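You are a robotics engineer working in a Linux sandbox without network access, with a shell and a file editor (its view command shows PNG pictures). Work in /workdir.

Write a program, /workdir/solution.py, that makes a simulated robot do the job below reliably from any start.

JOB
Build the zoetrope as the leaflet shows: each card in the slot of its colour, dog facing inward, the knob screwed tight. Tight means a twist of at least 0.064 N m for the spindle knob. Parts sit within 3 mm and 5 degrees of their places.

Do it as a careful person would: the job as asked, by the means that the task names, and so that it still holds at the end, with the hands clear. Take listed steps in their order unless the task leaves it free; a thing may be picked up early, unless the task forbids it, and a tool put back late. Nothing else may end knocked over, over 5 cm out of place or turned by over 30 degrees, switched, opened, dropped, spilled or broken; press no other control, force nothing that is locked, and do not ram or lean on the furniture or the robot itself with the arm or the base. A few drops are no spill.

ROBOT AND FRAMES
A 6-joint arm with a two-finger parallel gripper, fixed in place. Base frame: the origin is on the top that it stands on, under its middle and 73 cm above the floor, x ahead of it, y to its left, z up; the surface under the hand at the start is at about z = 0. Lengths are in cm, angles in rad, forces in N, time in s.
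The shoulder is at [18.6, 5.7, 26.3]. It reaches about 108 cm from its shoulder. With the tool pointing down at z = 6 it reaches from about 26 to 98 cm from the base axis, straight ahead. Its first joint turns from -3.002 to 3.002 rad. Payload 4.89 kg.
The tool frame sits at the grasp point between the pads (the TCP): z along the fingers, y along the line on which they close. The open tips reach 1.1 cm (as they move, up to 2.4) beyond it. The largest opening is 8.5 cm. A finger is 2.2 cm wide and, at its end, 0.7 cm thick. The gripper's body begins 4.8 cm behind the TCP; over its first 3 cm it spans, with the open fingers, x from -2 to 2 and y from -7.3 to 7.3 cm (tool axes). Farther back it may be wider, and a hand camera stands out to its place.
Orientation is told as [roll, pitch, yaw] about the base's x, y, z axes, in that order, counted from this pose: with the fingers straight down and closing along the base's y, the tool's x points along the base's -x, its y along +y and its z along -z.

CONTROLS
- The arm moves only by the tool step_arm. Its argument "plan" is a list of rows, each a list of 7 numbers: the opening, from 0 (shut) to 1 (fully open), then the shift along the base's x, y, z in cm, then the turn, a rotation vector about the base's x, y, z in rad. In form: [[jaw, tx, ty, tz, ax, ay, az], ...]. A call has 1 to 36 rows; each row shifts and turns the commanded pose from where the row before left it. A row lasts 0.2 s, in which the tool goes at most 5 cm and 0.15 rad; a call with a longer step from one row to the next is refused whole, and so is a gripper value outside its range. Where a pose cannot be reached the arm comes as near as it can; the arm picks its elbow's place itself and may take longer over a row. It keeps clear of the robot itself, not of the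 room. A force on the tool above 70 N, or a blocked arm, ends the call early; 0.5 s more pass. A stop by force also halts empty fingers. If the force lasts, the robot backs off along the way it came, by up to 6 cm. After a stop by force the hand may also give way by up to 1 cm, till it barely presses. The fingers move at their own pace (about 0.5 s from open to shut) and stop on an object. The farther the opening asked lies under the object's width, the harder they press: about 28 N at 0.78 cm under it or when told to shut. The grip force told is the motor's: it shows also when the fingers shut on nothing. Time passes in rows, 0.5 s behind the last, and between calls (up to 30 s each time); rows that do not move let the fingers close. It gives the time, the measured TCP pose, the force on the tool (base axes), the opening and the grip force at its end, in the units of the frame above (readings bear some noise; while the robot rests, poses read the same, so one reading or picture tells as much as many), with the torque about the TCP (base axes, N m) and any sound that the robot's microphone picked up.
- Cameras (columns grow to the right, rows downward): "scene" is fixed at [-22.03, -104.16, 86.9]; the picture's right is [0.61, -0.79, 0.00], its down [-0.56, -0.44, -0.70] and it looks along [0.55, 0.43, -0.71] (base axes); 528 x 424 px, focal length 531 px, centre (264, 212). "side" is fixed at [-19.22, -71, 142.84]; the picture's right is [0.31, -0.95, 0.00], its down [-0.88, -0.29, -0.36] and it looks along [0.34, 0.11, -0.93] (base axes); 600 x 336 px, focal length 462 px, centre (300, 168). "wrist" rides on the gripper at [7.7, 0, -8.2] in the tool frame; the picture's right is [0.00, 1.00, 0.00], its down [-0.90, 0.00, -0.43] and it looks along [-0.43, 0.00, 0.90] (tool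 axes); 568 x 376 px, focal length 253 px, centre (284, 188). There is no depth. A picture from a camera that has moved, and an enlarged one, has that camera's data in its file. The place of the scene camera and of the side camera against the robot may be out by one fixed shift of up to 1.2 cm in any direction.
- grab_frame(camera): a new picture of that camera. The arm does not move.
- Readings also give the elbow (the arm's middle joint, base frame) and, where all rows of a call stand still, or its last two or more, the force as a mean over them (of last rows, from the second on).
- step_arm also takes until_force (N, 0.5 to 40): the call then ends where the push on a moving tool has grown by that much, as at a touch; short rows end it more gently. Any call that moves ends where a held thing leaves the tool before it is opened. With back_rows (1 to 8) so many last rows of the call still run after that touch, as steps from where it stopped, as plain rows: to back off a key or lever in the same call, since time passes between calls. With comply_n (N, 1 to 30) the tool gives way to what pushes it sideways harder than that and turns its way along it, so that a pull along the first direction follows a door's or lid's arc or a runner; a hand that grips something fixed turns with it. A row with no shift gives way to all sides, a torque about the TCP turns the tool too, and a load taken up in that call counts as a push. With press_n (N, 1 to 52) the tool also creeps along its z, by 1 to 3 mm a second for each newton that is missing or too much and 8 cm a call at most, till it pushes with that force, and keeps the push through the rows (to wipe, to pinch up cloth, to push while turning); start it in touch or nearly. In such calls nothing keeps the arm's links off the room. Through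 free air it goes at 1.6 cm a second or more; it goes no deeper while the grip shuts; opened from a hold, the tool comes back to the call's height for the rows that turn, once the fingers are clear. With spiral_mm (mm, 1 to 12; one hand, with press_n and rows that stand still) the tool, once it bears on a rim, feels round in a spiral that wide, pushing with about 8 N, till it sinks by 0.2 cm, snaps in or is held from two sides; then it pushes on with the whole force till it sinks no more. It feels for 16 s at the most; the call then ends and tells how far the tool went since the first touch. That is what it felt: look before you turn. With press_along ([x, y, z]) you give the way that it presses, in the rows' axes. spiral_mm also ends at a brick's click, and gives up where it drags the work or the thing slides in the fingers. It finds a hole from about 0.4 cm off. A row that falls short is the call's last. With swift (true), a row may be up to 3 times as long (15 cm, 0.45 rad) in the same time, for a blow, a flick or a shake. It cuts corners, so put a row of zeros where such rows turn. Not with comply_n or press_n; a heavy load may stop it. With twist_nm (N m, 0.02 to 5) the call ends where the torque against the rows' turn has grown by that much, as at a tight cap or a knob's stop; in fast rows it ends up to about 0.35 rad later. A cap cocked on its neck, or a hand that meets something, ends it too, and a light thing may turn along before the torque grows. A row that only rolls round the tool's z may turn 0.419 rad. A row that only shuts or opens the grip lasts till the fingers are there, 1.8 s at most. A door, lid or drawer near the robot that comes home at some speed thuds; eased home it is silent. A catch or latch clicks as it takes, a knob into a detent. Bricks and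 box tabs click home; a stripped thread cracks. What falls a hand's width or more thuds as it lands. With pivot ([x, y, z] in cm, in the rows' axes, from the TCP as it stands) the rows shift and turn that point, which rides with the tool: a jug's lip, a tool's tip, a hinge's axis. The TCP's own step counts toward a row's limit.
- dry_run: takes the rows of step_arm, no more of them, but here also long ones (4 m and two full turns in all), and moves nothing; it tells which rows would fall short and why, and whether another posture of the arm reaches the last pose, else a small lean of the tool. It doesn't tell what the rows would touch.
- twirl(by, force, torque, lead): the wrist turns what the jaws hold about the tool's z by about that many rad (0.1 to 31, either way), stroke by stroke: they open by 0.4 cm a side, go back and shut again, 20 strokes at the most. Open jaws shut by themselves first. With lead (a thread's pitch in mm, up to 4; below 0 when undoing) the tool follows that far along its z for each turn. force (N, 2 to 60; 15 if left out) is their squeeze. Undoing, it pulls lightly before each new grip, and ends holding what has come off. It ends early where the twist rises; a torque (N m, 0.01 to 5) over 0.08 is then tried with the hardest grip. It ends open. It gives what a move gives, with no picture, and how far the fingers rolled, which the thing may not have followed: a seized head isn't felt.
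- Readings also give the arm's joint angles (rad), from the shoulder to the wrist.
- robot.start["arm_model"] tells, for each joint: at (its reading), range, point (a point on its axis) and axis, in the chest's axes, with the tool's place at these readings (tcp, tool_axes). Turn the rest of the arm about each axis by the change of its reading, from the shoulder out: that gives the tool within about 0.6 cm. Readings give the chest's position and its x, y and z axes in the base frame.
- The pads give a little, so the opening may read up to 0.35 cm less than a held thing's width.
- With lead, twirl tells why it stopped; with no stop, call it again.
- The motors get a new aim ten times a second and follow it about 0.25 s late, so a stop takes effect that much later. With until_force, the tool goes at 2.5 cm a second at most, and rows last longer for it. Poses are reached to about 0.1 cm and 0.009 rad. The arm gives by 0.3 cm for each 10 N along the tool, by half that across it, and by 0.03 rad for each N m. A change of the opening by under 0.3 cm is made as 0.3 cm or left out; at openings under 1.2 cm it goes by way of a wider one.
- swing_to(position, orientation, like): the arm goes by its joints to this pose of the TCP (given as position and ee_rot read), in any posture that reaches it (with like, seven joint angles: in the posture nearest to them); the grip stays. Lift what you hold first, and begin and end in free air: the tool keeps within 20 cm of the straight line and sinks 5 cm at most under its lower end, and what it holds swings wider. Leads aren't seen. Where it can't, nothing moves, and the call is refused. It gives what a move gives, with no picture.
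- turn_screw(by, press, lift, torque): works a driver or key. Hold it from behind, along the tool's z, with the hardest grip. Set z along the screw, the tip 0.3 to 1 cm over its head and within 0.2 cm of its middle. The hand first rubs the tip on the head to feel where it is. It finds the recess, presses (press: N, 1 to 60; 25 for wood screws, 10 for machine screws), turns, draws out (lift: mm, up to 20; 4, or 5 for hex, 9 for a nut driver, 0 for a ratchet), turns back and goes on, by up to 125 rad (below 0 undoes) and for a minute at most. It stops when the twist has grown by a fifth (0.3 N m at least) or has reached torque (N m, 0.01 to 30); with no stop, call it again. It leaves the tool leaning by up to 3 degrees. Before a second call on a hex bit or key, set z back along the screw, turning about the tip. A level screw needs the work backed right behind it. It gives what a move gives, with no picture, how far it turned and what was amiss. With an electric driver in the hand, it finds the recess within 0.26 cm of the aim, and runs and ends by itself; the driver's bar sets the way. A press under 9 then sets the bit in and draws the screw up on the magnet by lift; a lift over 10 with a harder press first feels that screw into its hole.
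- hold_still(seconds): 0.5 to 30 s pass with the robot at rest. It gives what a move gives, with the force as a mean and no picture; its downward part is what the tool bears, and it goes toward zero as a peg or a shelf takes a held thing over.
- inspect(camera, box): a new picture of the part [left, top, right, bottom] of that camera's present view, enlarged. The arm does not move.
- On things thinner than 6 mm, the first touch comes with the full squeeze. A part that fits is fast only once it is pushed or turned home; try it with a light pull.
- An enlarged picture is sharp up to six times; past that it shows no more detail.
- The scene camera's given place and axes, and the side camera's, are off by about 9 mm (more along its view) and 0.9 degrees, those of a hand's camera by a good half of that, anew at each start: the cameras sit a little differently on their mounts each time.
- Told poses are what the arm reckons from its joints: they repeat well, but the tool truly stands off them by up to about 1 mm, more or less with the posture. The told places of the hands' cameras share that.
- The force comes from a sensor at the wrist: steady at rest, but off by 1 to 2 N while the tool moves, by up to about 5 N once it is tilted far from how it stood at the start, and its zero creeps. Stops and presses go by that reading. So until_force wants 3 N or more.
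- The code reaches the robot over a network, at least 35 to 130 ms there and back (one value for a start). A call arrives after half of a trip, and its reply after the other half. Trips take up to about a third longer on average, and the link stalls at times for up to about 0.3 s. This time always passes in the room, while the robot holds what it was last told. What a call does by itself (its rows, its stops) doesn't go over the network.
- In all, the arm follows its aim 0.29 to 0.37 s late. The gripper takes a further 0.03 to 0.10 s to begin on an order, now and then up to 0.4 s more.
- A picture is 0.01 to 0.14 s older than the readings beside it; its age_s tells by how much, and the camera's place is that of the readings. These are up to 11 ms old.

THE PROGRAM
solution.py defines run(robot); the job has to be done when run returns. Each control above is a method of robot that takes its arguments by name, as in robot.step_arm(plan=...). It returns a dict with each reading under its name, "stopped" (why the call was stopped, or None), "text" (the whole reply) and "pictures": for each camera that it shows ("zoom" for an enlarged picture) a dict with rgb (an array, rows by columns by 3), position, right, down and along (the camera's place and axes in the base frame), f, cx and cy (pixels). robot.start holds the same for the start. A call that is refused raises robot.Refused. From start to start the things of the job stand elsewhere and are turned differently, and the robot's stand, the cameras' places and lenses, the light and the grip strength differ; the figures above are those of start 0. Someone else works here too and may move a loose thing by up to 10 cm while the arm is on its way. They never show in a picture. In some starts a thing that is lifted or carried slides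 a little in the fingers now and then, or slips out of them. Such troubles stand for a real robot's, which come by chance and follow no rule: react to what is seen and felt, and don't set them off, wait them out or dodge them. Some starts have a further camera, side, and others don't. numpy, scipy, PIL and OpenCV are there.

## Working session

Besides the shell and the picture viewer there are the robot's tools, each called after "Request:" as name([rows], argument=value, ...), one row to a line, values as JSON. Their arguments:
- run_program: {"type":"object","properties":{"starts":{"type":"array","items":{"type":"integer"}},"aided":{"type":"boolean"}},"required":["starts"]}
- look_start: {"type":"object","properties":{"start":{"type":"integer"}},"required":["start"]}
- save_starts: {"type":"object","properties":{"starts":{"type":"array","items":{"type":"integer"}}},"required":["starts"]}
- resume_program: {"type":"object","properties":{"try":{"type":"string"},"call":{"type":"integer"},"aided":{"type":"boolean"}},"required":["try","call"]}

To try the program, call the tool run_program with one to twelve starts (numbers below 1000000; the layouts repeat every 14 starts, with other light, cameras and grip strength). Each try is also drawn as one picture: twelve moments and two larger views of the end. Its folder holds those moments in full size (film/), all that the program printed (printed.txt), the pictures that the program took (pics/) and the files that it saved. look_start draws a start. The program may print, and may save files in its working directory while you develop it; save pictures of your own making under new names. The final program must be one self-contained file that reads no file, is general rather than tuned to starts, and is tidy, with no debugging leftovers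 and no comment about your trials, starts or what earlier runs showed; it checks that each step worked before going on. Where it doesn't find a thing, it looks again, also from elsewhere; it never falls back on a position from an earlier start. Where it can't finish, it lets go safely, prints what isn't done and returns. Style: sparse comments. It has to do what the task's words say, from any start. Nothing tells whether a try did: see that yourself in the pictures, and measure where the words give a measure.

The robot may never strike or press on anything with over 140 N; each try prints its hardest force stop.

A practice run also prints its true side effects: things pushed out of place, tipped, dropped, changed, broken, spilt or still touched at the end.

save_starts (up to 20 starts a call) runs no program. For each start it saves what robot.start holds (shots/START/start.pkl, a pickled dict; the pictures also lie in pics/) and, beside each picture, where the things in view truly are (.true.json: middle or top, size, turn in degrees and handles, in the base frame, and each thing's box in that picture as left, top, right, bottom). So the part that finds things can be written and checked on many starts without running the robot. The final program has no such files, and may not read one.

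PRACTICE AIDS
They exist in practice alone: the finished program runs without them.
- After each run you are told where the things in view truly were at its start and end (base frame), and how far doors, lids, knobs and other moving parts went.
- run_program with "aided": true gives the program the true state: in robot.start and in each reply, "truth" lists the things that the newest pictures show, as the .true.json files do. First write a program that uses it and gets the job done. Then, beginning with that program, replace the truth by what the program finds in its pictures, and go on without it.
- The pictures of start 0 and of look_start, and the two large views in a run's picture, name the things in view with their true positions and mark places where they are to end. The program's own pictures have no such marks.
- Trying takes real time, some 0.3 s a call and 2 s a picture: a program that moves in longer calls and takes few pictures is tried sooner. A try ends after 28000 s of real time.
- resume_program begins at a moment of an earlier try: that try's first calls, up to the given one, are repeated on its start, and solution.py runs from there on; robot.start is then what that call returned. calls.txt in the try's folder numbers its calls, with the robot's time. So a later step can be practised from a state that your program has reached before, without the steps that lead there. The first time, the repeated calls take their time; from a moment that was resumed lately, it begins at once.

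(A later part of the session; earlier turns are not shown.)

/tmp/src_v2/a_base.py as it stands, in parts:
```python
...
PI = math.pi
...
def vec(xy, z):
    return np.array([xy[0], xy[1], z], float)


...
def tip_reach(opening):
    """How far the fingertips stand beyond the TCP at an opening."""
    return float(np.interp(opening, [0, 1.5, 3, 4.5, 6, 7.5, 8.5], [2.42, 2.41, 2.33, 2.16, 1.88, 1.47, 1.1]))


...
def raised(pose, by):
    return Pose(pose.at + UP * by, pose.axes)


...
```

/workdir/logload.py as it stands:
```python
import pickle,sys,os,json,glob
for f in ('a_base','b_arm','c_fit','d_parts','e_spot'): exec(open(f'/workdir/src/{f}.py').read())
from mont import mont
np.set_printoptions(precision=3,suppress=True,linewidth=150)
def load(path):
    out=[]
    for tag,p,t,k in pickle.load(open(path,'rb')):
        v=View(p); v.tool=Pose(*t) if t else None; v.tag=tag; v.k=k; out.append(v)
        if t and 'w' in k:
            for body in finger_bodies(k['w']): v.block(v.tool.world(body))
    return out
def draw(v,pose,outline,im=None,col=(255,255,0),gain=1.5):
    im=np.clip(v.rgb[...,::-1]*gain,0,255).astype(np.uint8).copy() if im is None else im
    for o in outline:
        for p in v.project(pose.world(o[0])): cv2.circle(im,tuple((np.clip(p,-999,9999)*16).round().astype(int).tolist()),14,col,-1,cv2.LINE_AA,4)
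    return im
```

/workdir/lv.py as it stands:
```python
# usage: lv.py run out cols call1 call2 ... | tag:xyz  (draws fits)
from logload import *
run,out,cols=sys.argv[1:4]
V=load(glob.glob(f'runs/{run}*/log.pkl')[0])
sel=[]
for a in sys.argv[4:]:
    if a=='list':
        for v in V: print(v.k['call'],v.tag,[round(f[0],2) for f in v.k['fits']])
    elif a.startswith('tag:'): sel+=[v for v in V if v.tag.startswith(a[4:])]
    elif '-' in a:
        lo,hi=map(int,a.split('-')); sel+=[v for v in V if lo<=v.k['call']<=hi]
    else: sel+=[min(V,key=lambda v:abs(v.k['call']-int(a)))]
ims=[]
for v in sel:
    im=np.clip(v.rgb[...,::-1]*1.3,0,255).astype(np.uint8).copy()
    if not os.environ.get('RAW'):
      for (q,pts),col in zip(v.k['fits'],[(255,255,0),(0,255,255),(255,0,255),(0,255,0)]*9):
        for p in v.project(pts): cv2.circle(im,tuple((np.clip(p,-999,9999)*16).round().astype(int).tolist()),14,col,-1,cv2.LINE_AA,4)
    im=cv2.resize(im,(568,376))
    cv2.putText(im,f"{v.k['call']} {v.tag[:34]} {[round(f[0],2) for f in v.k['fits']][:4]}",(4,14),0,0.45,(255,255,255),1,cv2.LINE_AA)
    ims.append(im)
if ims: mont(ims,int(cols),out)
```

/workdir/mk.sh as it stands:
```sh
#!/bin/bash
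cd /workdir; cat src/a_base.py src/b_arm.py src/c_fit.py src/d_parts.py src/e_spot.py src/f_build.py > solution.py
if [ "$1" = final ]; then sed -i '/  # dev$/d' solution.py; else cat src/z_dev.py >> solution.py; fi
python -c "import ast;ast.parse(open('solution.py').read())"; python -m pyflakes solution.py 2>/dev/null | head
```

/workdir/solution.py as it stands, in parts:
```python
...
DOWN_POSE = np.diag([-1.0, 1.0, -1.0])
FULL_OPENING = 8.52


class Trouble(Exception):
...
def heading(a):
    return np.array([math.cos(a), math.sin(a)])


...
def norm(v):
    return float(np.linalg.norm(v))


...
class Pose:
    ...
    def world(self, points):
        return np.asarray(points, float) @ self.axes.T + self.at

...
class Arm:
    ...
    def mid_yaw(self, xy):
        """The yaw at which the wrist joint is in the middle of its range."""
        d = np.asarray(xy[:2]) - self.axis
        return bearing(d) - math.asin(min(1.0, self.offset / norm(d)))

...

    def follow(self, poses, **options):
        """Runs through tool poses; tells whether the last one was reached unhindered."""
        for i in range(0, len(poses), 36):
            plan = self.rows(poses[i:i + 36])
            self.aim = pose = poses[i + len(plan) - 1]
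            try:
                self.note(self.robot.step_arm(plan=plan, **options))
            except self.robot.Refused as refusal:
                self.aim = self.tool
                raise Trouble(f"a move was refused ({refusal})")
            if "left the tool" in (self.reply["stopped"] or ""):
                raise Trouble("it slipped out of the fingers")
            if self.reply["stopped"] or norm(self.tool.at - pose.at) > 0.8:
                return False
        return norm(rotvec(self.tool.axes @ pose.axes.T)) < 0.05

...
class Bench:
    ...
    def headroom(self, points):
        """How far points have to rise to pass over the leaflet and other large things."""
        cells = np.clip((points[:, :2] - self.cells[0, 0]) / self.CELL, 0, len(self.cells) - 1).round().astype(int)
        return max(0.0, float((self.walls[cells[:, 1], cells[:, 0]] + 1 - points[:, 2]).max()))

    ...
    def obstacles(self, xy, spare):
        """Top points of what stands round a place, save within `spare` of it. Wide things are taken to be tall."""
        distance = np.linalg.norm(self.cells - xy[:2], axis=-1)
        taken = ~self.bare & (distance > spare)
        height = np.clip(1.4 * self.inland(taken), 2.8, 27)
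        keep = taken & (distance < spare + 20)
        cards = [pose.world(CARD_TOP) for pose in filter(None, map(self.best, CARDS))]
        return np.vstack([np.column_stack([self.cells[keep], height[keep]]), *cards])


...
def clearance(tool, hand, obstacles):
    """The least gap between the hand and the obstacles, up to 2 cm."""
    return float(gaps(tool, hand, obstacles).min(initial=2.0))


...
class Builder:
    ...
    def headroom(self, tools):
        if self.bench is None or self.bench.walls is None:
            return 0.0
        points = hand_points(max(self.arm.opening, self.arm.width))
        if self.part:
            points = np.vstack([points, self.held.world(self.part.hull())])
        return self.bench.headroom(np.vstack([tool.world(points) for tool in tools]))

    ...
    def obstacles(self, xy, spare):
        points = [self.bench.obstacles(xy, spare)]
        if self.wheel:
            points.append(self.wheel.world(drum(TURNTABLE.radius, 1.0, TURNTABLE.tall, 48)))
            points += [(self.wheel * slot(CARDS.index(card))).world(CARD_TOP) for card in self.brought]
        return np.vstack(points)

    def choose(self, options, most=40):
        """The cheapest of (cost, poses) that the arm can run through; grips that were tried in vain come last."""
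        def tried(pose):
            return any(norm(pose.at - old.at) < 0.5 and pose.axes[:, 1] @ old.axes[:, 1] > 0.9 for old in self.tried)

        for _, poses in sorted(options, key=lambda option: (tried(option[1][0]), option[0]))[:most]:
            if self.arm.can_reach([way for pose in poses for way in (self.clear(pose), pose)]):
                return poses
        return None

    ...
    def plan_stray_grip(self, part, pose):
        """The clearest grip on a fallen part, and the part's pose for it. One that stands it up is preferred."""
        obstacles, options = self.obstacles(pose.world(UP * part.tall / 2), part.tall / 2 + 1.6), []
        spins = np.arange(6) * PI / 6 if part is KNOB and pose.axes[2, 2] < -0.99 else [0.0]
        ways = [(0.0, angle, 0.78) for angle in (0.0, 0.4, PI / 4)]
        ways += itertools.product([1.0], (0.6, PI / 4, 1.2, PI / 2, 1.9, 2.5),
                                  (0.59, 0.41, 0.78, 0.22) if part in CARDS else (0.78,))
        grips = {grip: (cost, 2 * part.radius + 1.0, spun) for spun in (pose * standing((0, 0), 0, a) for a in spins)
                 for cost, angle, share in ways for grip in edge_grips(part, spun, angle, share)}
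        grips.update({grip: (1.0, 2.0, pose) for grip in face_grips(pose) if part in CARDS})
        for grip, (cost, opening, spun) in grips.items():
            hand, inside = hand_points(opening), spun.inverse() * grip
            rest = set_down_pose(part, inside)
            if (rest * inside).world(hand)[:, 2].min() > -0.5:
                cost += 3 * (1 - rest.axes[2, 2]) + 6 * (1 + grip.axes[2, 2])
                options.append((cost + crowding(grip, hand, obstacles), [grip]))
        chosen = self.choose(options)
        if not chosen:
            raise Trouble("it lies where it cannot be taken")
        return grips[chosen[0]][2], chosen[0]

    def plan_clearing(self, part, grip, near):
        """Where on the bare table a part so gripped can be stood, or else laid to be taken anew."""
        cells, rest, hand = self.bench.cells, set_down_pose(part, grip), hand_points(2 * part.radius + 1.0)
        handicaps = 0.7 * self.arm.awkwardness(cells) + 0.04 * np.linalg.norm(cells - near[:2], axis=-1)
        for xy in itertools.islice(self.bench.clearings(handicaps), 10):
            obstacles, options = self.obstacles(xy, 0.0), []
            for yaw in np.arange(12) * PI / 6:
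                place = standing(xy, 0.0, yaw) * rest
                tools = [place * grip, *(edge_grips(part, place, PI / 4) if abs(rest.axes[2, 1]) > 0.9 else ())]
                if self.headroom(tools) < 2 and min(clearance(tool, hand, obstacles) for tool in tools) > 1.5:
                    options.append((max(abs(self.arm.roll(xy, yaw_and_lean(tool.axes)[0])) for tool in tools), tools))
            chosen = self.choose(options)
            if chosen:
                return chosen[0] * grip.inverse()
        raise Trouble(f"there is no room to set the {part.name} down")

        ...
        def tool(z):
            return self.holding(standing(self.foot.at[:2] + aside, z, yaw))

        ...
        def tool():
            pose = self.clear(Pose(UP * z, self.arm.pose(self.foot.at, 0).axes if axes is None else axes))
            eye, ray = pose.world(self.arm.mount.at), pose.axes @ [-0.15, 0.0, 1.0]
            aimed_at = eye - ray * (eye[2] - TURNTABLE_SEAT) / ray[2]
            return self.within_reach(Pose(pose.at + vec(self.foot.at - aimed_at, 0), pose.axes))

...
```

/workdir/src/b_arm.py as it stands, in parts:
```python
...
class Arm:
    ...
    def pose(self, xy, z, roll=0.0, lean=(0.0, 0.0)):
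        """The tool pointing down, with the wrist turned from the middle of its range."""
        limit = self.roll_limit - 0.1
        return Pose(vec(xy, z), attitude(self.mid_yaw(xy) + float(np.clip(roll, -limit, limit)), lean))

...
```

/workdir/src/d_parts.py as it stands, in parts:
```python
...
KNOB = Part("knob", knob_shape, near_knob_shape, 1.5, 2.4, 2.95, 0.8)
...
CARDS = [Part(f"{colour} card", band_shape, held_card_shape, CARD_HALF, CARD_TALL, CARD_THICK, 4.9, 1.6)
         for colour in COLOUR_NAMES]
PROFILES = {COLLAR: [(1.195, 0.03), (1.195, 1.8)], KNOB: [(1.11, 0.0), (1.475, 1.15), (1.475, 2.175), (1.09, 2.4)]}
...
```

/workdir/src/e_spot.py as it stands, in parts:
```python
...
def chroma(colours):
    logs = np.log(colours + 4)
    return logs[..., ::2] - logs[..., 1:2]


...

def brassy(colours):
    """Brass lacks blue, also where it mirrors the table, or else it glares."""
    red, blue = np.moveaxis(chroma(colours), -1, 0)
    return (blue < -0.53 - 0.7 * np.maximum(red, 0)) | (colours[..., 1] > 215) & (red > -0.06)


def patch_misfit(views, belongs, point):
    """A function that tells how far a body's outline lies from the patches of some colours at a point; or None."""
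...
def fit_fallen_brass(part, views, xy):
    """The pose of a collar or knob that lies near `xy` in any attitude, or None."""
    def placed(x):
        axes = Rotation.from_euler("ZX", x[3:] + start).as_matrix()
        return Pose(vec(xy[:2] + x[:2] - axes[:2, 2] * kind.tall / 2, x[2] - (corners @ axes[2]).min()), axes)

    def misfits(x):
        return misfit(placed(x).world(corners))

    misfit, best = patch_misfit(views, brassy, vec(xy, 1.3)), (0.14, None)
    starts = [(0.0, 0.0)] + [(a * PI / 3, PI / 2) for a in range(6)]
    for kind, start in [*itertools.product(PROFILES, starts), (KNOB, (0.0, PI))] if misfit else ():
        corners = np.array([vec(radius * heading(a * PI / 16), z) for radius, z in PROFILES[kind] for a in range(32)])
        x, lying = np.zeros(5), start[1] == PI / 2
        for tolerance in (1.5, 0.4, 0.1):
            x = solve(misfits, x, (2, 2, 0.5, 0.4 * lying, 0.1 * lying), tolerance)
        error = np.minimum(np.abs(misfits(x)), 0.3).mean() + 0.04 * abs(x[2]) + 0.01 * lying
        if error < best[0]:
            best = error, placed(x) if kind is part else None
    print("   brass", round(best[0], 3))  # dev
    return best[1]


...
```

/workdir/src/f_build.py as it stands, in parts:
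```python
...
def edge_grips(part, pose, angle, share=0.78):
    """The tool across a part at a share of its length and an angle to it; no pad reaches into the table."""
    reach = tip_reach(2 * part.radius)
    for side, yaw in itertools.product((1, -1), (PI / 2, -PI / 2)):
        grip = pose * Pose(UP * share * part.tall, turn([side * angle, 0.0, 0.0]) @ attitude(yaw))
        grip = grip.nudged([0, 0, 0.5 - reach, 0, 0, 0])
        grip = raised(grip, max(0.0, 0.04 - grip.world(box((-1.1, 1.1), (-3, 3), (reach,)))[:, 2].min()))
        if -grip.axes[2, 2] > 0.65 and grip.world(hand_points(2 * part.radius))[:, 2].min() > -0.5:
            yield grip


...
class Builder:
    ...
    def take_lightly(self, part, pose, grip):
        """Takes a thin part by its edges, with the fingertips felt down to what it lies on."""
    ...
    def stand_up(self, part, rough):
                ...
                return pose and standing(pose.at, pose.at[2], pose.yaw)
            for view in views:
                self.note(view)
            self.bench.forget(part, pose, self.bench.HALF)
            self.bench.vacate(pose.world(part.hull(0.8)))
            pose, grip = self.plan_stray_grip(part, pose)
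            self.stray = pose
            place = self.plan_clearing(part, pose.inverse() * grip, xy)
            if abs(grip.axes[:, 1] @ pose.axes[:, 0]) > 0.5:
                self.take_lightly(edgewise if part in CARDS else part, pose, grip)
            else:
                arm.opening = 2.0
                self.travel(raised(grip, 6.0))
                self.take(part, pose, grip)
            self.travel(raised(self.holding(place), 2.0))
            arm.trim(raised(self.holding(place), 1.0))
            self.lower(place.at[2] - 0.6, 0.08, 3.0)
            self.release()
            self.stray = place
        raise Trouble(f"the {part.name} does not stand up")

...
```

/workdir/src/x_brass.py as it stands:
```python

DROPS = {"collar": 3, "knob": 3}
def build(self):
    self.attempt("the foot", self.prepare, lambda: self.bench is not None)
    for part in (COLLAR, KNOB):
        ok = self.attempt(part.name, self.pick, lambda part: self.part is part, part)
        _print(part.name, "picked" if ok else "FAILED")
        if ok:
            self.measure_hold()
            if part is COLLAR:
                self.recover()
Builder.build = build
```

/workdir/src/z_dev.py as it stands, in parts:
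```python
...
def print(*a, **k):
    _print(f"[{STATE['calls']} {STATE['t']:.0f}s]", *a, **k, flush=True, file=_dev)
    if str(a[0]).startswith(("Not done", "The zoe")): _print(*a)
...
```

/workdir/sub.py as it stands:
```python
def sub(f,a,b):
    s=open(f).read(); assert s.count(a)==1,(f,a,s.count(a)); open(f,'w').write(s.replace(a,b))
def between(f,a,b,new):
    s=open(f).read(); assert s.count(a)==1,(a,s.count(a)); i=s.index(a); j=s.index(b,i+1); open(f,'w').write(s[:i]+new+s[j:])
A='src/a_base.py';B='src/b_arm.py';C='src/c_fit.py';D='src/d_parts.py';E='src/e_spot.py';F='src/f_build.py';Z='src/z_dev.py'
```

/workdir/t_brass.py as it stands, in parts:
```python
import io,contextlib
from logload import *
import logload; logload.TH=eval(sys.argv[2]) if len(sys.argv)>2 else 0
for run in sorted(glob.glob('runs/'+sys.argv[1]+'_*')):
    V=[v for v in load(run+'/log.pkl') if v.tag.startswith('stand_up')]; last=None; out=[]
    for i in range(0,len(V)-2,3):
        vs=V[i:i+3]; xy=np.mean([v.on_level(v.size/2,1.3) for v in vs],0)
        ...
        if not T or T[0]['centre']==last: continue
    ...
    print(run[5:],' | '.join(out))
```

View /tmp/a.png

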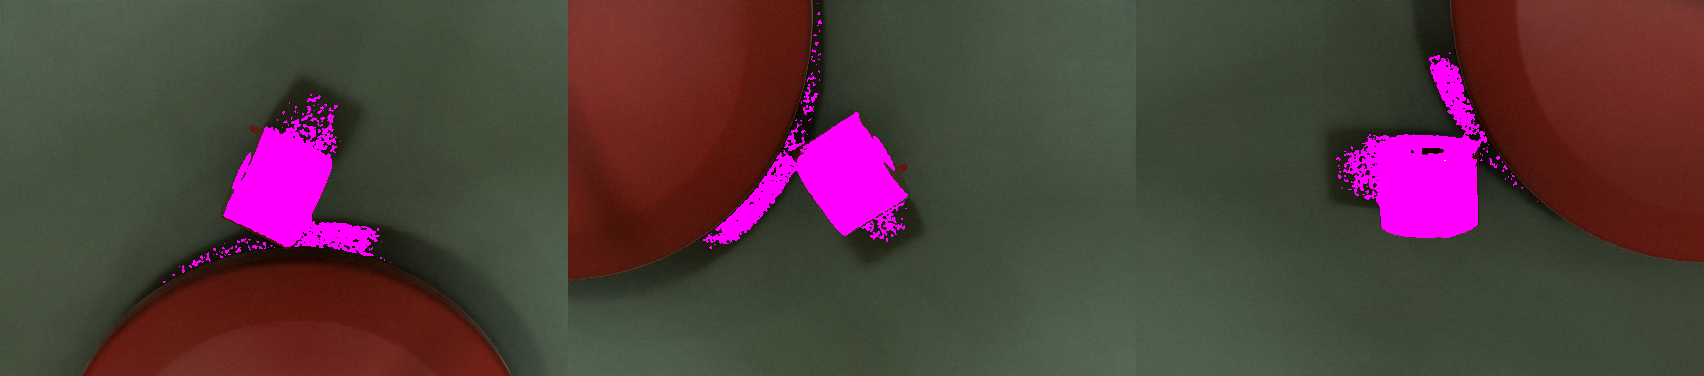

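```bash
cd /workdir; cat > /tmp/ed.py <<'E'
from sub import *
sub(E,'''def brassy(colours):
    """Brass lacks blue, also where it mirrors the table, or else it glares."""
    red, blue = np.moveaxis(chroma(colours), -1, 0)
    return (blue < -0.53 - 0.7 * np.maximum(red, 0)) | (colours[..., 1] > 215) & (red > -0.06)''',
'''def brassy(colours, lack):
    """Brass lacks blue, also where it mirrors the table, or else it glares."""
    red, blue = np.moveaxis(chroma(colours), -1, 0)
    return (blue < np.minimum(-0.53 - 0.7 * red, -lack)) | (colours[..., 1] > 215) & (red > -0.06)''')
sub(E,'''    misfit, best = patch_misfit(views, brassy, vec(xy, 1.3)), (0.14, None)
    starts = [(0.0, 0.0)] + [(a * PI / 3, PI / 2) for a in range(6)]
    for kind, start in [*itertools.product(PROFILES, starts), (KNOB, (0.0, PI))] if misfit else ():
''','''    patches = [patch_misfit(views, lambda colours: brassy(colours, lack), vec(xy, 1.3)) for lack in (0.53, 0.7)]
    starts = [*itertools.product(PROFILES, [(0.0, 0.0)] + [(a * PI / 3, PI / 2) for a in range(6)]), (KNOB, (0.0, PI))]
    best = 0.14, None
    for misfit, (kind, start) in itertools.product(filter(None, patches), starts):
''')
sub(F,'''    reach = tip_reach(2 * part.radius)
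''','''    reach, (depth, floor) = tip_reach(2 * part.radius), (0.5, 0.04) if part in CARDS else (1.0, 0.15)
''')
sub(F,'''0.5 - reach, 0, 0, 0])
        grip = raised(grip, max(0.0, 0.04 - grip''','''depth - reach, 0, 0, 0])
        grip = raised(grip, max(0.0, floor - grip''')
sub(F,'''            if abs(grip.axes[:, 1] @ pose.axes[:, 0]) > 0.5:
                self.take_lightly(edgewise if part in CARDS else part, pose, grip)
            else:
                arm.opening = 2.0
''','''            if part in CARDS and abs(grip.axes[:, 1] @ pose.axes[:, 0]) > 0.5:
                self.take_lightly(edgewise, pose, grip)
            else:
                arm.opening = part.width + (1.7 if part in CARDS else 1.2)
''')
E
PYTHONPATH=.:$PYTHONPATH python /tmp/ed.py; ./mk.sh; python t_brass.py 054; python t_brass.py 053; grep -E "knob|brass|fallen|edge grip|clearing|Trouble" runs/054_start15/dev.txt | awk '/DROPPED knob/{f=1} f' | grep -v "fit \|> " | cut -c1-140 | head -50
```

```text
054_start15 c0>0 d0.19 e0.056 | c90>91 d0.15 e0.039 | c90>88 d0.09 e0.041 | c90>90 d0.13 e0.036 | c90>90 d0.09 e0.038 | c90>91 d0.09 e0.049 | k0>0 d0.11 e0.029 | k0>0 d0.15 e0.027 | k180>180 d0.12 e0.048 | k180>180 d0.07 e0.047 | k180>180 d0.12 e0.047 | k180>180 d0.05 e0.048 | k180>180 d0.12 e0.05
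054_start17 c0>0 d0.13 e0.067 | c90>90 d0.08 e0.06 | c90>90 d0.10 e0.062 | c90>89 d0.05 e0.058 | k0>0 d0.11 e0.053 | c90>89 d0.06 e0.06 | k0>0 d0.11 e0.048 | c90>90 d0.09 e0.063 | c90>88 d0.08 e0.094 | k0>0 d0.13 e0.053 | k0>0 d0.08 e0.041 | k92>91 d0.13 e0.057 | k92>89 d0.14 e0.054 | k0>0 d0.06 e0.048
054_start18 c0>0 d0.08 e0.036 | c0>0 d0.21 e0.041 | k0>0 d0.08 e0.025 | c90>87 d0.09 e0.043 | c90>92 d0.13 e0.038 | c90>89 d0.07 e0.058 | c90>91 d0.09 e0.063 | k0>0 d0.11 e0.025 | k0>0 d0.13 e0.026 | k72>77 d0.12 e0.053 | k92>91 d0.04 e0.042 | k0>0 d0.12 e0.027 | k180>180 d0.09 e0.04 | k92>89 d0.08 e0.048 | k0>0 d0.10 e0.032
054_start19 k0>0 d0.09 e0.022 | c90>89 d0.09 e0.054 | k0>0 d0.14 e0.031 | c90>89 d0.08 e0.059 | k180>180 d0.08 e0.039 | k180>180 d0.10 e0.043 | k92>91 d0.04 e0.042 | c90>89 d0.14 e0.058
053_start0 c0>0 d0.06 e0.065 | c0>0 d0.08 e0.063 | c0>0 d0.06 e0.036 | c0>0 d0.06 e0.039 | k0>0 d0.09 e0.047 | k69>75 d0.15 e0.046 | k92>90 d0.08 e0.045 | k0>0 d0.14 e0.031 | k92>91 d0.09 e0.047 | k0>0 d0.07 e0.025 | k92>90 d0.09 e0.046 | k0>0 d0.11 e0.03 | k180>180 d0.05 e0.047 | k92>91 d0.05 e0.043 | k0>0 d0.14 e0.031 | k92>90 d0.09 e0.043 | k92>89 d0.10 e0.05 | k0>0 d0.12 e0.029
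053_start1 c0>0 d0.12 e0.053 | c0>0 d0.21 e0.046 | k0>0 d0.13 e0.036 | k0>0 d0.20 e0.037 | c0>0 d0.17 e0.047 | k180>180 d0.18 e0.052
053_start2 k0>0 d0.11 e0.037 | c0>0 d0.11 e0.034 | c0>0 d0.10 e0.034 | c0>0 d0.08 e0.035 | k0>0 d0.19 e0.047 | k71>78 d0.08 e0.05 | k0>0 d0.13 e0.054
053_start3 c0>0 d0.21 e0.06 | c0>0 d0.20 e0.044 | c0>0 d0.15 e0.044 | k180>180 d0.07 e0.039
[492 700s] DROPPED knob from [ 17.88 -51.21   0.11] at [ 19.01 -50.81  15.56]
[492 700s] Trouble with knob: it slipped out of the fingers
[498 710s]    NOTE after knob | spindle knob [18.2, -51.0, 1.2] 0
[501 711s]    located knob [ 18.21 -51.22   0.  ] 0
[513 726s]    brass 0.027
[513 726s]    fallen (array([ 18.21, -51.06,   1.34]), array([0., 0., 1.]))
[530 753s] DROPPED knob from [ 18.18 -50.97   0.14] at [ 22.54 -49.82  15.7 ]
[530 753s] Trouble with knob: it slipped out of the fingers
[536 760s]    NOTE after knob | spindle knob [20.7, -47.2, 1.2] 180
[539 761s]    located knob [ 20.74 -47.29   0.  ] 0
[551 776s]    brass 0.048
[551 776s]    fallen (array([ 20.75, -47.28,   1.27]), array([ 0.,  0., -1.]))
[552 776s]    edge grip [ 19.66 -47.28   2.56] [ 0.6 -0.  -0.8] [-0.   1.1 -0.1]
[553 776s]    clearing [ 41.43 -36.23   1.5 ] [0. 1. 0.] (1.5707963267948966, array([-0.  , -0.93]))
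[571 817s] Trouble with knob: the hand met something on its way down
[587 849s]    NOTE after knob | spindle knob [20.8, -47.3, 1.2] 180
[590 850s]    located knob [ 20.76 -47.26   0.  ] 0
[602 865s]    brass 0.047
[602 865s]    fallen (array([ 20.75, -47.32,   1.25]), array([ 0.,  0., -1.]))
[604 865s]    edge grip [ 19.8  -47.86   2.56] [ 0.52  0.3  -0.8 ] [-0.    1.1  -0.12]
[605 865s]    clearing [ 41.43 -36.23   1.5 ] [0. 1. 0.] (1.5707963267948966, array([ 0.  , -0.93]))
[622 903s] Trouble with knob: the hand met something on its way down
[639 937s]    NOTE after knob | spindle knob [20.7, -47.3, 1.2] 180
[642 938s]    located knob [ 20.75 -47.29   0.  ] 0
[654 953s]    brass 0.047
[654 953s]    fallen (array([ 20.73, -47.4 ,   1.25]), array([ 0.,  0., -1.]))
[656 953s]    edge grip [ 20.19 -46.45   2.56] [ 0.3  -0.52 -0.8 ] [-0.    1.1  -0.11]
[657 953s]    clearing [ 41.43 -36.23   1.5 ] [-0.  1.  0.] (1.5707963267948966, array([ 0.  , -0.93]))
[672 994s] Trouble with knob: the hand met something on its way down
[689 1028s]    NOTE after knob | spindle knob [20.7, -47.4, 1.2] 180
[692 1030s]    located knob [ 20.79 -47.35   0.  ] 0
[704 1044s]    brass 0.048
[704 1044s]    fallen (array([ 20.73, -47.41,   1.24]), array([ 0.,  0., -1.]))
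[706 1044s]    edge grip [ 20.18 -48.36   2.56] [ 0.3   0.52 -0.8 ] [ 0.    1.1  -0.12]
[707 1044s]    clearing [ 41.43 -36.23   1.5 ] [0. 1. 0.] (1.5707963267948966, array([-0.  , -0.93]))
[725 1084s] Trouble with knob: the hand met something on its way down
[741 1117s]    NOTE after knob | spindle knob [20.8, -47.4, 1.2] 180
[744 1119s]    located knob [ 20.74 -47.34   0.  ] 0
[756 1134s]    brass 0.05
[756 1134s]    fallen (array([ 20.73, -47.45,   1.27]), array([ 0.,  0., -1.]))
[759 1134s]    edge grip [ 21.28 -48.4    2.56] [-0.3   0.52 -0.8 ] [ 0.   -1.1  -0.09]
[760 1134s]    clearing [ 41.43 -36.23   1.5 ] [ 0. -1.  0.] (1.5707963267948966, array([-0.  , -0.93]))
[765 1152s] Trouble with knob: the fingers met something on the way to the knob
[786 1179s]    located knob [ 20.77 -47.37   0.  ] 0
[798 1194s]    brass 0.05
[798 1194s]    fallen (array([ 20.76, -47.44,   1.28]), array([ 0.,  0., -1.]))
[801 1194s]    edge grip [ 21.31 -46.49   2.56] [-0.3  -0.52 -0.8 ] [-0.   -1.1  -0.08]
[802 1194s]    clearing [ 41.43 -35.63   1.5 ] [-0. -1.  0.] (1.5707963267948966, array([-0.  , -0.93]))
[810 1214s] Trouble with knob: the fingers met something on the way to the knob
```

```bash
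cd /workdir; awk '/^\[55[23] /,/^\[587 /' runs/054_start15/dev.txt | cut -c1-200 | head -12; echo; grep -E "knob|brass|fallen|edge grip|clearing|Trouble|!" runs/054_start19/dev.txt | awk '/DROPPED knob/{f=1} f' | grep -v "fit \|> " | cut -c1-150 | head -36; RAW=1 python lv.py 054_start15 /tmp/a.png 3 540-551 587
```

```text
[552 776s]    edge grip [ 19.66 -47.28   2.56] [ 0.6 -0.  -0.8] [-0.   1.1 -0.1]
[553 776s]    clearing [ 41.43 -36.23   1.5 ] [0. 1. 0.] (1.5707963267948966, array([-0.  , -0.93]))
[553 776s]  > take_lightly knob [ 20.75 -47.28   2.47] [ 19.66 -47.28   2.56]
[563 797s]    ! ['stopped in row 14: the force on the tool changed by as much as was ask'] [19.69, -47.28, 2.44] F [1.2, -1.3, 1.6] w 3.95
[569 806s]    lifted 2.96 16.4
[571 817s]    ! ['the forearm leant on something, up to 81 N', 'hardest press of base, trunk or arm so far: 81 N', 'stopped in row 21: the arm was blocked (forearm on something outside);'] [41.46, -35
[571 817s] Trouble with knob: the hand met something on its way down
[572 818s]    ! ['the forearm leant on something, up to 14 N', 'hardest press of base, trunk or arm so far: 81 N'] [41.49, -36.0, 8.15] F [1.5, -2.4, -2.0] w 2.96
[573 820s]    ! ['the forearm leant on something, up to 11 N', 'hardest press of base, trunk or arm so far: 81 N'] [41.48, -35.96, 15.22] F [1.4, -2.3, -2.4] w 2.96
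[574 824s]    ! ['hardest press of base, trunk or arm so far: 81 N'] [19.5, -47.22, 15.24] F [1.1, -0.7, -0.4] w 2.96
[575 829s]    ! ['hardest press of base, trunk or arm so far: 81 N'] [19.52, -47.2, 4.5] F [1.0, -0.8, -0.3] w 2.96
[576 830s]    ! ['hardest press of base, trunk or arm so far: 81 N'] [19.52, -47.19, 4.47] F [1.3, -0.5, 0.1] w 2.96

[711 986s] DROPPED knob from [ 31.71 -53.58   0.13] at [ 22.59 -54.28  15.61]
[711 986s] Trouble with knob: it slipped out of the fingers
[717 995s]    NOTE after knob | spindle knob [33.3, -53.3, 1.2] 180
[720 996s]    located knob [ 23.5  -58.05   0.  ] 0
[732 1010s]    brass 0.128
[732 1010s]    fallen None
[740 1020s]    located knob [ 23.51 -58.12   0.  ] 0
[752 1034s]    brass 0.14
[752 1034s]    fallen None
[760 1049s]    located knob [ 33.34 -53.14   0.  ] 0
[772 1062s]    brass 0.039
[772 1062s]    fallen (array([ 33.34, -53.25,   1.24]), array([ 0.,  0., -1.]))
[773 1062s]    edge grip [ 32.79 -54.19   2.56] [ 0.3   0.52 -0.8 ] [ 0.    1.1  -0.12]
[775 1062s]    clearing [ 50.78 -21.95   1.5 ] [0. 1. 0.] (1.0471975511965972, array([-0.46, -0.8 ]))
[785 1083s]    ! ['stopped in row 16: the force on the tool changed by as much as was ask'] [32.84, -54.16, 2.44] F [0.9, -0.8, 0.1] w 3.92
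[792 1095s]    ! ['the wrist leant on something, up to 65 N', 'hardest press of base, trunk or arm so far: 50 N', 'stopped in row 17: the arm was bloc
[792 1095s] Trouble with knob: the arm did not get to [ 50.8 -21.9  15.2] (stopped in row 17: the arm was blocked (hand on something outside); the com
[793 1096s]    ! ['the wrist leant on something, up to 28 N', 'hardest press of base, trunk or arm so far: 50 N'] [50.41, -22.56, 15.36] F [0.4, 2.1, 
[794 1101s]    ! ['the wrist leant on something, up to 25 N', 'hardest press of base, trunk or arm so far: 50 N'] [32.79, -54.2, 15.14] F [1.7, -0.9, 
[795 1106s]    ! ['hardest press of base, trunk or arm so far: 50 N'] [32.81, -54.19, 4.61] F [0.7, -1.3, -0.7] w 2.95
[796 1107s]    ! ['hardest press of base, trunk or arm so far: 50 N'] [32.83, -54.17, 4.48] F [1.1, -1.5, -0.4] w 2.95
[797 1108s]    ! ['hardest press of base, trunk or arm so far: 50 N'] [32.76, -54.27, 4.59] F [1.0, -1.5, -0.5] w 2.95
[798 1113s]    ! ['hardest press of base, trunk or arm so far: 50 N', 'stopped in row 24: the force on the tool changed by as much as was ask'] [32.77
[799 1115s]    ! ['hardest press of base, trunk or arm so far: 50 N'] [32.77, -54.25, 2.52] F [1.5, -0.9, 0.0] w 4.28
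[800 1116s]    ! ['hardest press of base, trunk or arm so far: 50 N'] [32.78, -54.27, 5.02] F [1.4, -0.7, -0.9] w 4.28
[801 1117s]    ! ['hardest press of base, trunk or arm so far: 50 N'] [32.77, -54.25, 13.63] F [1.5, -0.4, -0.4] w 4.28
[803 1122s]    ! ['hardest press of base, trunk or arm so far: 50 N'] [32.8, -54.27, 21.95] F [0.0, 0.2, 0.6] w 8.52
[804 1122s]    NOTE after knob | spindle knob [33.4, -53.3, 1.2] 180
[806 1124s]    ! ['hardest press of base, trunk or arm so far: 50 N'] [33.37, -53.25, 21.93] F [0.3, 0.2, 0.5] w 8.52
[807 1124s]    located knob [ 33.3  -53.21   0.  ] 0
[809 1128s]    ! ['hardest press of base, trunk or arm so far: 50 N'] [33.36, -53.24, 21.95] F [0.1, 0.6, 0.0] w 8.52
[813 1133s]    ! ['hardest press of base, trunk or arm so far: 50 N'] [33.38, -53.24, 21.92] F [0.0, 0.4, 0.6] w 8.52
[817 1138s]    ! ['hardest press of base, trunk or arm so far: 50 N'] [33.35, -53.3, 21.94] F [-0.1, -0.1, 0.5] w 8.52
[819 1138s]    brass 0.043
[819 1138s]    fallen (array([ 33.37, -53.26,   1.28]), array([ 0.,  0., -1.]))
[820 1138s]    edge grip [ 33.92 -54.21   2.56] [-0.3   0.52 -0.8 ] [ 0.   -1.1  -0.08]
```

View /workdir/runs/054_start15/film.png

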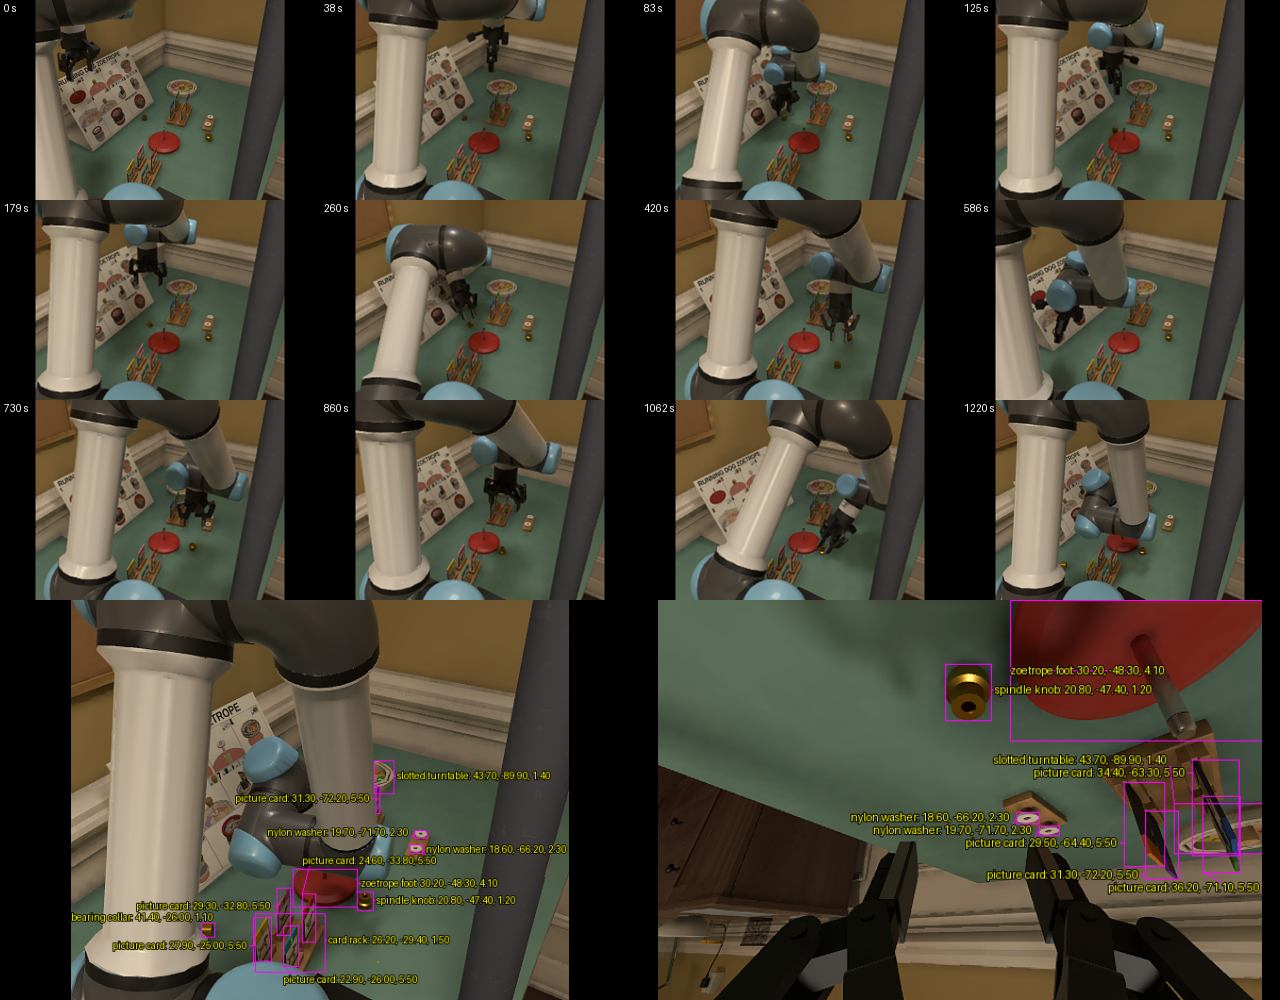

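```bash
cd /workdir; python - <<'E'
import pickle,numpy as np,glob
np.set_printoptions(precision=2,suppress=True)
for f in sorted(glob.glob('shots/*/start.pkl'))[:1]+sorted(glob.glob('shots/*/start.pkl'))[7:8]:
    s=pickle.load(open(f,'rb')); m=s['arm_model']
    print(f,s['position'],s['chest position'],s['elbow'],s['joint angles'])
    for k in m: print(k,np.array(m[k]).tolist() if k in('at','tcp') else '\n'+str(np.array(m[k])) if k in ('point','axis') else '')
E
```

```text
shots/0/start.pkl [39.59, -41.7, 27.15] [0.01, -0.02, 26.31] [9.31, -5.59, 68.3] [-1.147, 0.154, 0.0, 1.864, 2.019, 1.571, -1.147]
at [-1.14581, 0.15341, 0.0, 1.86471, 2.01865, 1.57149, -1.1472]
range 
point 
[[  6.     0.     0.  ]
 [ 18.57   5.69   0.  ]
 [ 18.57   5.69   0.  ]
 [  9.31  -5.63  42.  ]
 [ 23.89 -37.83  25.05]
 [ 35.46 -32.59  25.05]
 [ 39.57 -41.71  15.06]]
axis 
[[ 0.    0.    1.  ]
 [ 0.91  0.41  0.  ]
 [ 0.    0.    0.  ]
 [ 0.91  0.41  0.  ]
 [-0.91 -0.41  0.  ]
 [-0.41  0.91 -0.  ]
 [-0.   -0.   -1.  ]]
slides 
tcp [39.57, -41.73, 0.85]
tool_axes 
shots/15/start.pkl [53.89, -33.72, 31.49] [-0.0, -0.02, 26.3] [13.0, -6.81, 67.7] [-0.845, 0.23, 0.0, 1.651, 1.881, 1.571, -0.846]
at [-0.84439, 0.22969, 0.0, 1.65178, 1.88234, 1.5708, -0.84579]
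range 
point 
[[  6.     0.     0.  ]
 [ 16.32   9.17   0.  ]
 [ 16.32   9.17   0.  ]
 [ 12.95  -6.77  41.39]
 [ 37.74 -34.67  29.4 ]
 [ 47.23 -26.24  29.4 ]
 [ 53.88 -33.72  19.41]]
axis 
[[ 0.    0.    1.  ]
 [ 0.75  0.66  0.  ]
 [ 0.    0.    0.  ]
 [ 0.75  0.66  0.  ]
 [-0.75 -0.66  0.  ]
 [-0.66  0.75 -0.  ]
 [ 0.   -0.   -1.  ]]
slides 
tcp [53.89, -33.72, 5.2]
tool_axes 
```

```bash
cd /workdir; grep -l "leant" runs/0[3-5]*/dev.txt runs/0[3-5]*/printed.txt 2>/dev/null | while read f; do echo $f $(grep -o "the [a-z ]* leant on something, up to [0-9]* N" $f | sort -t' ' -k8 -n | tail -1); done; cat runs/052_start112/printed.txt | cut -c1-200 | head; cat src/x_drop2.py | head -8; ls -d runs/04[4-9]* runs/05[01]* | sed 's/runs.//' | tr '\n' ' '
```

```text
runs/054_start15/dev.txt the forearm leant on something, up to 82 N
runs/054_start19/dev.txt the wrist leant on something, up to 82 N
Trouble with the foot: the foot has moved
Trouble with the collar: it slipped out of the fingers
Trouble with the knob: it slipped out of the fingers
Trouble with the knob: the arm did not get to [ 60.9 -55.6  13.4] (stopped in row 7: the force on the tool passed its limit at 82 N (the readings are from after the stop); the commanded pose is now th
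Trouble with the knob: the hand met something on its way down
Trouble with the knob: the arm did not get to [ 43.9 -63.3  23.1] (out of reach)
Trouble with the knob: the hand met something on its way down
Trouble with the knob: the arm did not get to [ 43.9 -63.3  23.9] (out of reach)
Trouble with the knob: the hand met something on its way down
Trouble with the knob: the arm did not get to [ 44.  -63.4  23.9] (out of reach)

STATE["extra"] = 4000
_rng = np.random.default_rng(int(_time.time()) % 100000)
_take = Builder.take
_dropped = {}
def take(self, part, pose, grip):
    _take(self, part, pose, grip)
    if _dropped.get(part, 0) >= DROPS.get(part.name.split()[-1], 0) or (part in CARDS and _rng.uniform() > 0.5): 
044_start100 044_start109 045_start100 046_start100 047_start100 048_start100 049_start71 050_start71 051_start71 
```

```bash
cd /workdir; cat > /tmp/ed.py <<'E'
from sub import *
sub(B,'''    def follow(self, poses, **options):''','''    def wrist_joints(self, tool):
        last = tool.world([0.0, 0.0, -WRIST_LINKS[0]])
        across = vec(heading(self.mid_yaw(last) + PI / 2), 0)
        back = np.cross(across, tool.axes[:, 2])
        middle = last + WRIST_LINKS[1] * back / norm(back)
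        return np.array([last, middle, middle - WRIST_LINKS[2] * across])

    def follow(self, poses, **options):''')
sub(A,'''FULL_OPENING = 8.52
''','''FULL_OPENING = 8.52
WRIST_LINKS = (24.2, 10.0, 12.7)
''')
sub(E,'''(distance < spare + 20)''','''(distance < spare + 42)''')
sub(F,'''    def choose(self, options, most=40):''','''    def wrist_is_free(self, tool, obstacles):
        """Whether the arm's wrist, which a leaning tool brings low, stays above what stands round it."""
        joints = self.arm.wrist_joints(tool)
        near = np.linalg.norm(obstacles[:, None, :2] - joints[:, :2], axis=-1) < 7.5
        return bool(np.all(joints[:, 2] - 6.5 > np.minimum(obstacles[:, 2:], 15) * near))

    def choose(self, options, most=40):''')
sub(F,'''            if (rest * inside).world(hand)[:, 2].min() > -0.5:
''','''            if (rest * inside).world(hand)[:, 2].min() > -0.5 and self.wrist_is_free(grip, obstacles):
''')
sub(F,'''                if self.headroom(tools) < 2 and min(clearance(tool, hand, obstacles) for tool in tools) > 1.5:
''','''                free = self.headroom(tools) < 2 and self.wrist_is_free(tools[0], obstacles)
                if free and min(clearance(tool, hand, obstacles) for tool in tools) > 1.5:
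''')
E
PYTHONPATH=.:$PYTHONPATH python /tmp/ed.py; ./mk.sh; cat /tmp/xd.py src/x_brass.py >> solution.py; sed -i 's/DROPS = {"collar": 3, "knob": 3}/DROPS = {"collar": 2, "knob": 2}/' solution.py; tail -12 solution.py | head -3; cp /tmp/xd.py src/x_drop3.py
```

```text
DROPS = {"collar": 2, "knob": 2}
def build(self):
```

Request:
run_program(starts=[15,17,18,19], aided=true)

```text
start 15: the program ran to its end; ended at 813 s after 573 calls; force stops 0; side effects: zoe knob is still touched; picture: runs/055_start15/film.png
truly, at the start (base frame, cm): zoetrope foot middle [29.4, -48.2, 4.1], turned -11.0 degrees; picture card middle [24.7, -33.7, 5.5], turned -78.0 degrees; picture card middle [29.5, -64.4, 5.5], turned -77.0 degrees; picture card middle [27.9, -24.9, 5.5], turned -78.0 degrees; picture card middle [36.2, -71.1, 5.5], turned -77.0 degrees; picture card middle [23.0, -25.9, 5.5], turned -78.0 degrees; picture card middle [34.4, -63.3, 5.5], turned -77.0 degrees; picture card middle [31.3, -72.2, 5.5], turned -77.0 degrees; picture card middle [29.6, -32.7, 5.5], turned -78.0 degrees; slotted turntable middle [43.7, -89.9, 1.4], turned -118.0 degrees; rim ring middle [28.8, -7.1, 0.7], turned 178.0 degrees; bearing collar middle [45.5, -57.6, 0.9], turned -47.0 degrees; nylon washer middle [18.6, -66.2, 2.3], turned 102.0 degrees; nylon washer middle [19.7, -71.7, 2.3], turned 102.0 degrees; spindle knob middle [15.2, -59.5, 1.2], turned -63.0 degrees; leaflet middle [59.5, -51.0, 13.3], turned -91.0 degrees
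truly, at the end (base frame, cm): 
collar picked
knob picked

start 17: the program ran to its end; ended at 606 s after 458 calls; force stops 0; side effects: zoe knob is still touched; picture: runs/055_start17/film.png
truly, at the start (base frame, cm): zoetrope foot middle [12.8, -57.1, 4.1], turned 100.0 degrees; picture card middle [32.7, -44.8, 5.5], turned -97.0 degrees; picture card middle [32.0, -72.7, 5.5], turned -77.0 degrees; picture card middle [38.6, -37.4, 5.5], turned -97.0 degrees; picture card middle [38.7, -79.3, 5.5], turned -77.0 degrees; picture card middle [33.6, -36.8, 5.5], turned -97.0 degrees; picture card middle [36.9, -71.6, 5.5], turned -77.0 degrees; picture card middle [33.8, -80.5, 5.5], turned -77.0 degrees; picture card middle [37.7, -45.4, 5.5], turned -97.0 degrees; slotted turntable middle [15.7, -91.9, 1.4], turned 37.0 degrees; rim ring middle [42.8, -17.2, 0.7], turned 55.0 degrees; bearing collar middle [32.7, -58.7, 0.9], turned -113.0 degrees; nylon washer middle [21.3, -69.5, 2.3], turned 75.0 degrees; nylon washer middle [19.8, -74.9, 2.3], turned 75.0 degrees; spindle knob middle [25.0, -38.0, 1.2], turned -55.0 degrees; leaflet middle [55.9, -52.4, 13.3], turned -85.0 degrees
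truly, at the end (base frame, cm): zoetrope foot middle [12.8, -57.1, 4.1], turned 100.0 degrees; picture card middle [32.7, -44.8, 5.5], turned -97.0 degrees; picture card middle [32.0, -72.7, 5.5], turned -77.0 degrees; picture card middle [38.6, -37.4, 5.5], turned -97.0 degrees; picture card middle [38.7, -79.3, 5.5], turned -77.0 degrees; picture card middle [33.6, -36.8, 5.5], turned -97.0 degrees; picture card middle [36.9, -71.6, 5.5], turned -77.0 degrees; picture card middle [33.8, -80.5, 5.5], turned -77.0 degrees; picture card middle [37.7, -45.4, 5.5], turned -97.0 degrees; slotted turntable middle [15.7, -91.9, 1.4], turned 37.0 degrees; rim ring middle [42.8, -17.2, 0.7], turned 55.0 degrees; bearing collar middle [30.1, -58.8, 0.9], turned -83.0 degrees; nylon washer middle [21.3, -69.5, 2.3], turned 75.0 degrees; nylon washer middle [19.8, -74.9, 2.3], turned 75.0 degrees; spindle knob middle [14.6, -43.5, 13.7], turned -83.0 degrees; card rack middle [35.6, -41.1, 1.5], turned -97.0 degrees
collar picked
knob picked

start 18: the program ran to its end; ended at 494 s after 347 calls; force stops 0; side effects: zoe knob is still touched; picture: runs/055_start18/film.png
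truly, at the start (base frame, cm): zoetrope foot middle [56.7, -14.7, 4.1], turned -78.0 degrees; picture card middle [40.8, -1.5, 5.5], turned -21.0 degrees; picture card middle [71.3, -23.8, 5.5], turned -29.0 degrees; picture card middle [35.0, 6.0, 5.5], turned -21.0 degrees; picture card middle [80.7, -23.3, 5.5], turned -29.0 degrees; picture card middle [33.3, 1.3, 5.5], turned -21.0 degrees; picture card middle [73.7, -19.4, 5.5], turned -29.0 degrees; picture card middle [78.3, -27.7, 5.5], turned -29.0 degrees; picture card middle [42.5, 3.2, 5.5], turned -21.0 degrees; slotted turntable middle [89.4, -44.3, 1.4], turned -74.0 degrees; rim ring middle [23.7, 15.5, 0.7], turned 52.0 degrees; bearing collar middle [71.9, -11.2, 0.9], turned -49.0 degrees; nylon washer middle [56.8, -37.2, 2.3], turned 135.0 degrees; nylon washer middle [60.8, -41.1, 2.3], turned 135.0 degrees; spindle knob middle [50.0, 10.5, 1.2], turned 114.0 degrees; peg block middle [58.8, -39.2, 1.3], turned -45.0 degrees
truly, at the end (base frame, cm): 
collar picked
knob picked

start 19: the program ran to its end; ended at 771 s after 577 calls; force stops 0; side effects: zoe knob is still touched; picture: runs/055_start19/film.png
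truly, at the start (base frame, cm): zoetrope foot middle [16.0, -54.8, 4.1], turned -55.0 degrees; picture card middle [29.3, -42.8, 5.5], turned -93.0 degrees; picture card middle [29.9, -70.2, 5.5], turned -93.0 degrees; picture card middle [34.7, -35.1, 5.5], turned -93.0 degrees; picture card middle [34.5, -78.4, 5.5], turned -93.0 degrees; picture card middle [29.7, -34.8, 5.5], turned -93.0 degrees; picture card middle [34.8, -70.4, 5.5], turned -93.0 degrees; picture card middle [29.5, -78.2, 5.5], turned -93.0 degrees; picture card middle [34.3, -43.1, 5.5], turned -93.0 degrees; slotted turntable middle [14.7, -96.6, 1.4], turned -53.0 degrees; rim ring middle [31.8, -17.6, 0.7], turned -143.0 degrees; bearing collar middle [31.0, -62.7, 0.9], turned 107.0 degrees; nylon washer middle [21.4, -72.4, 2.3], turned 93.0 degrees; nylon washer middle [21.7, -78.0, 2.3], turned 93.0 degrees; spindle knob middle [31.7, -53.6, 1.2], turned -14.0 degrees; peg block middle [21.5, -75.2, 1.3], turned -87.0 degrees
truly, at the end (base frame, cm): zoetrope foot middle [16.0, -54.8, 4.1], turned -55.0 degrees; picture card middle [29.3, -42.8, 5.5], turned -93.0 degrees; picture card middle [29.9, -70.2, 5.5], turned -93.0 degrees; picture card middle [34.7, -35.1, 5.5], turned -93.0 degrees; picture card middle [34.5, -78.4, 5.5], turned -93.0 degrees; picture card middle [29.7, -34.8, 5.5], turned -93.0 degrees; picture card middle [34.8, -70.4, 5.5], turned -93.0 degrees; picture card middle [29.5, -78.2, 5.5], turned -93.0 degrees; picture card middle [34.3, -43.1, 5.5], turned -93.0 degrees; slotted turntable middle [14.7, -96.6, 1.4], turned -53.0 degrees; rim ring middle [31.8, -17.6, 0.7], turned -143.0 degrees; bearing collar middle [54.0, -21.2, 1.1], turned 149.0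 degrees; nylon washer middle [21.4, -72.4, 2.3], turned 93.0 degrees; nylon washer middle [21.7, -78.0, 2.3], turned 93.0 degrees; spindle knob middle [30.4, -58.6, 13.6], turned 97.0 degrees; card rack middle [32.2, -74.3, 1.5], turned -93.0 degrees
collar FAILED
knob picked
```

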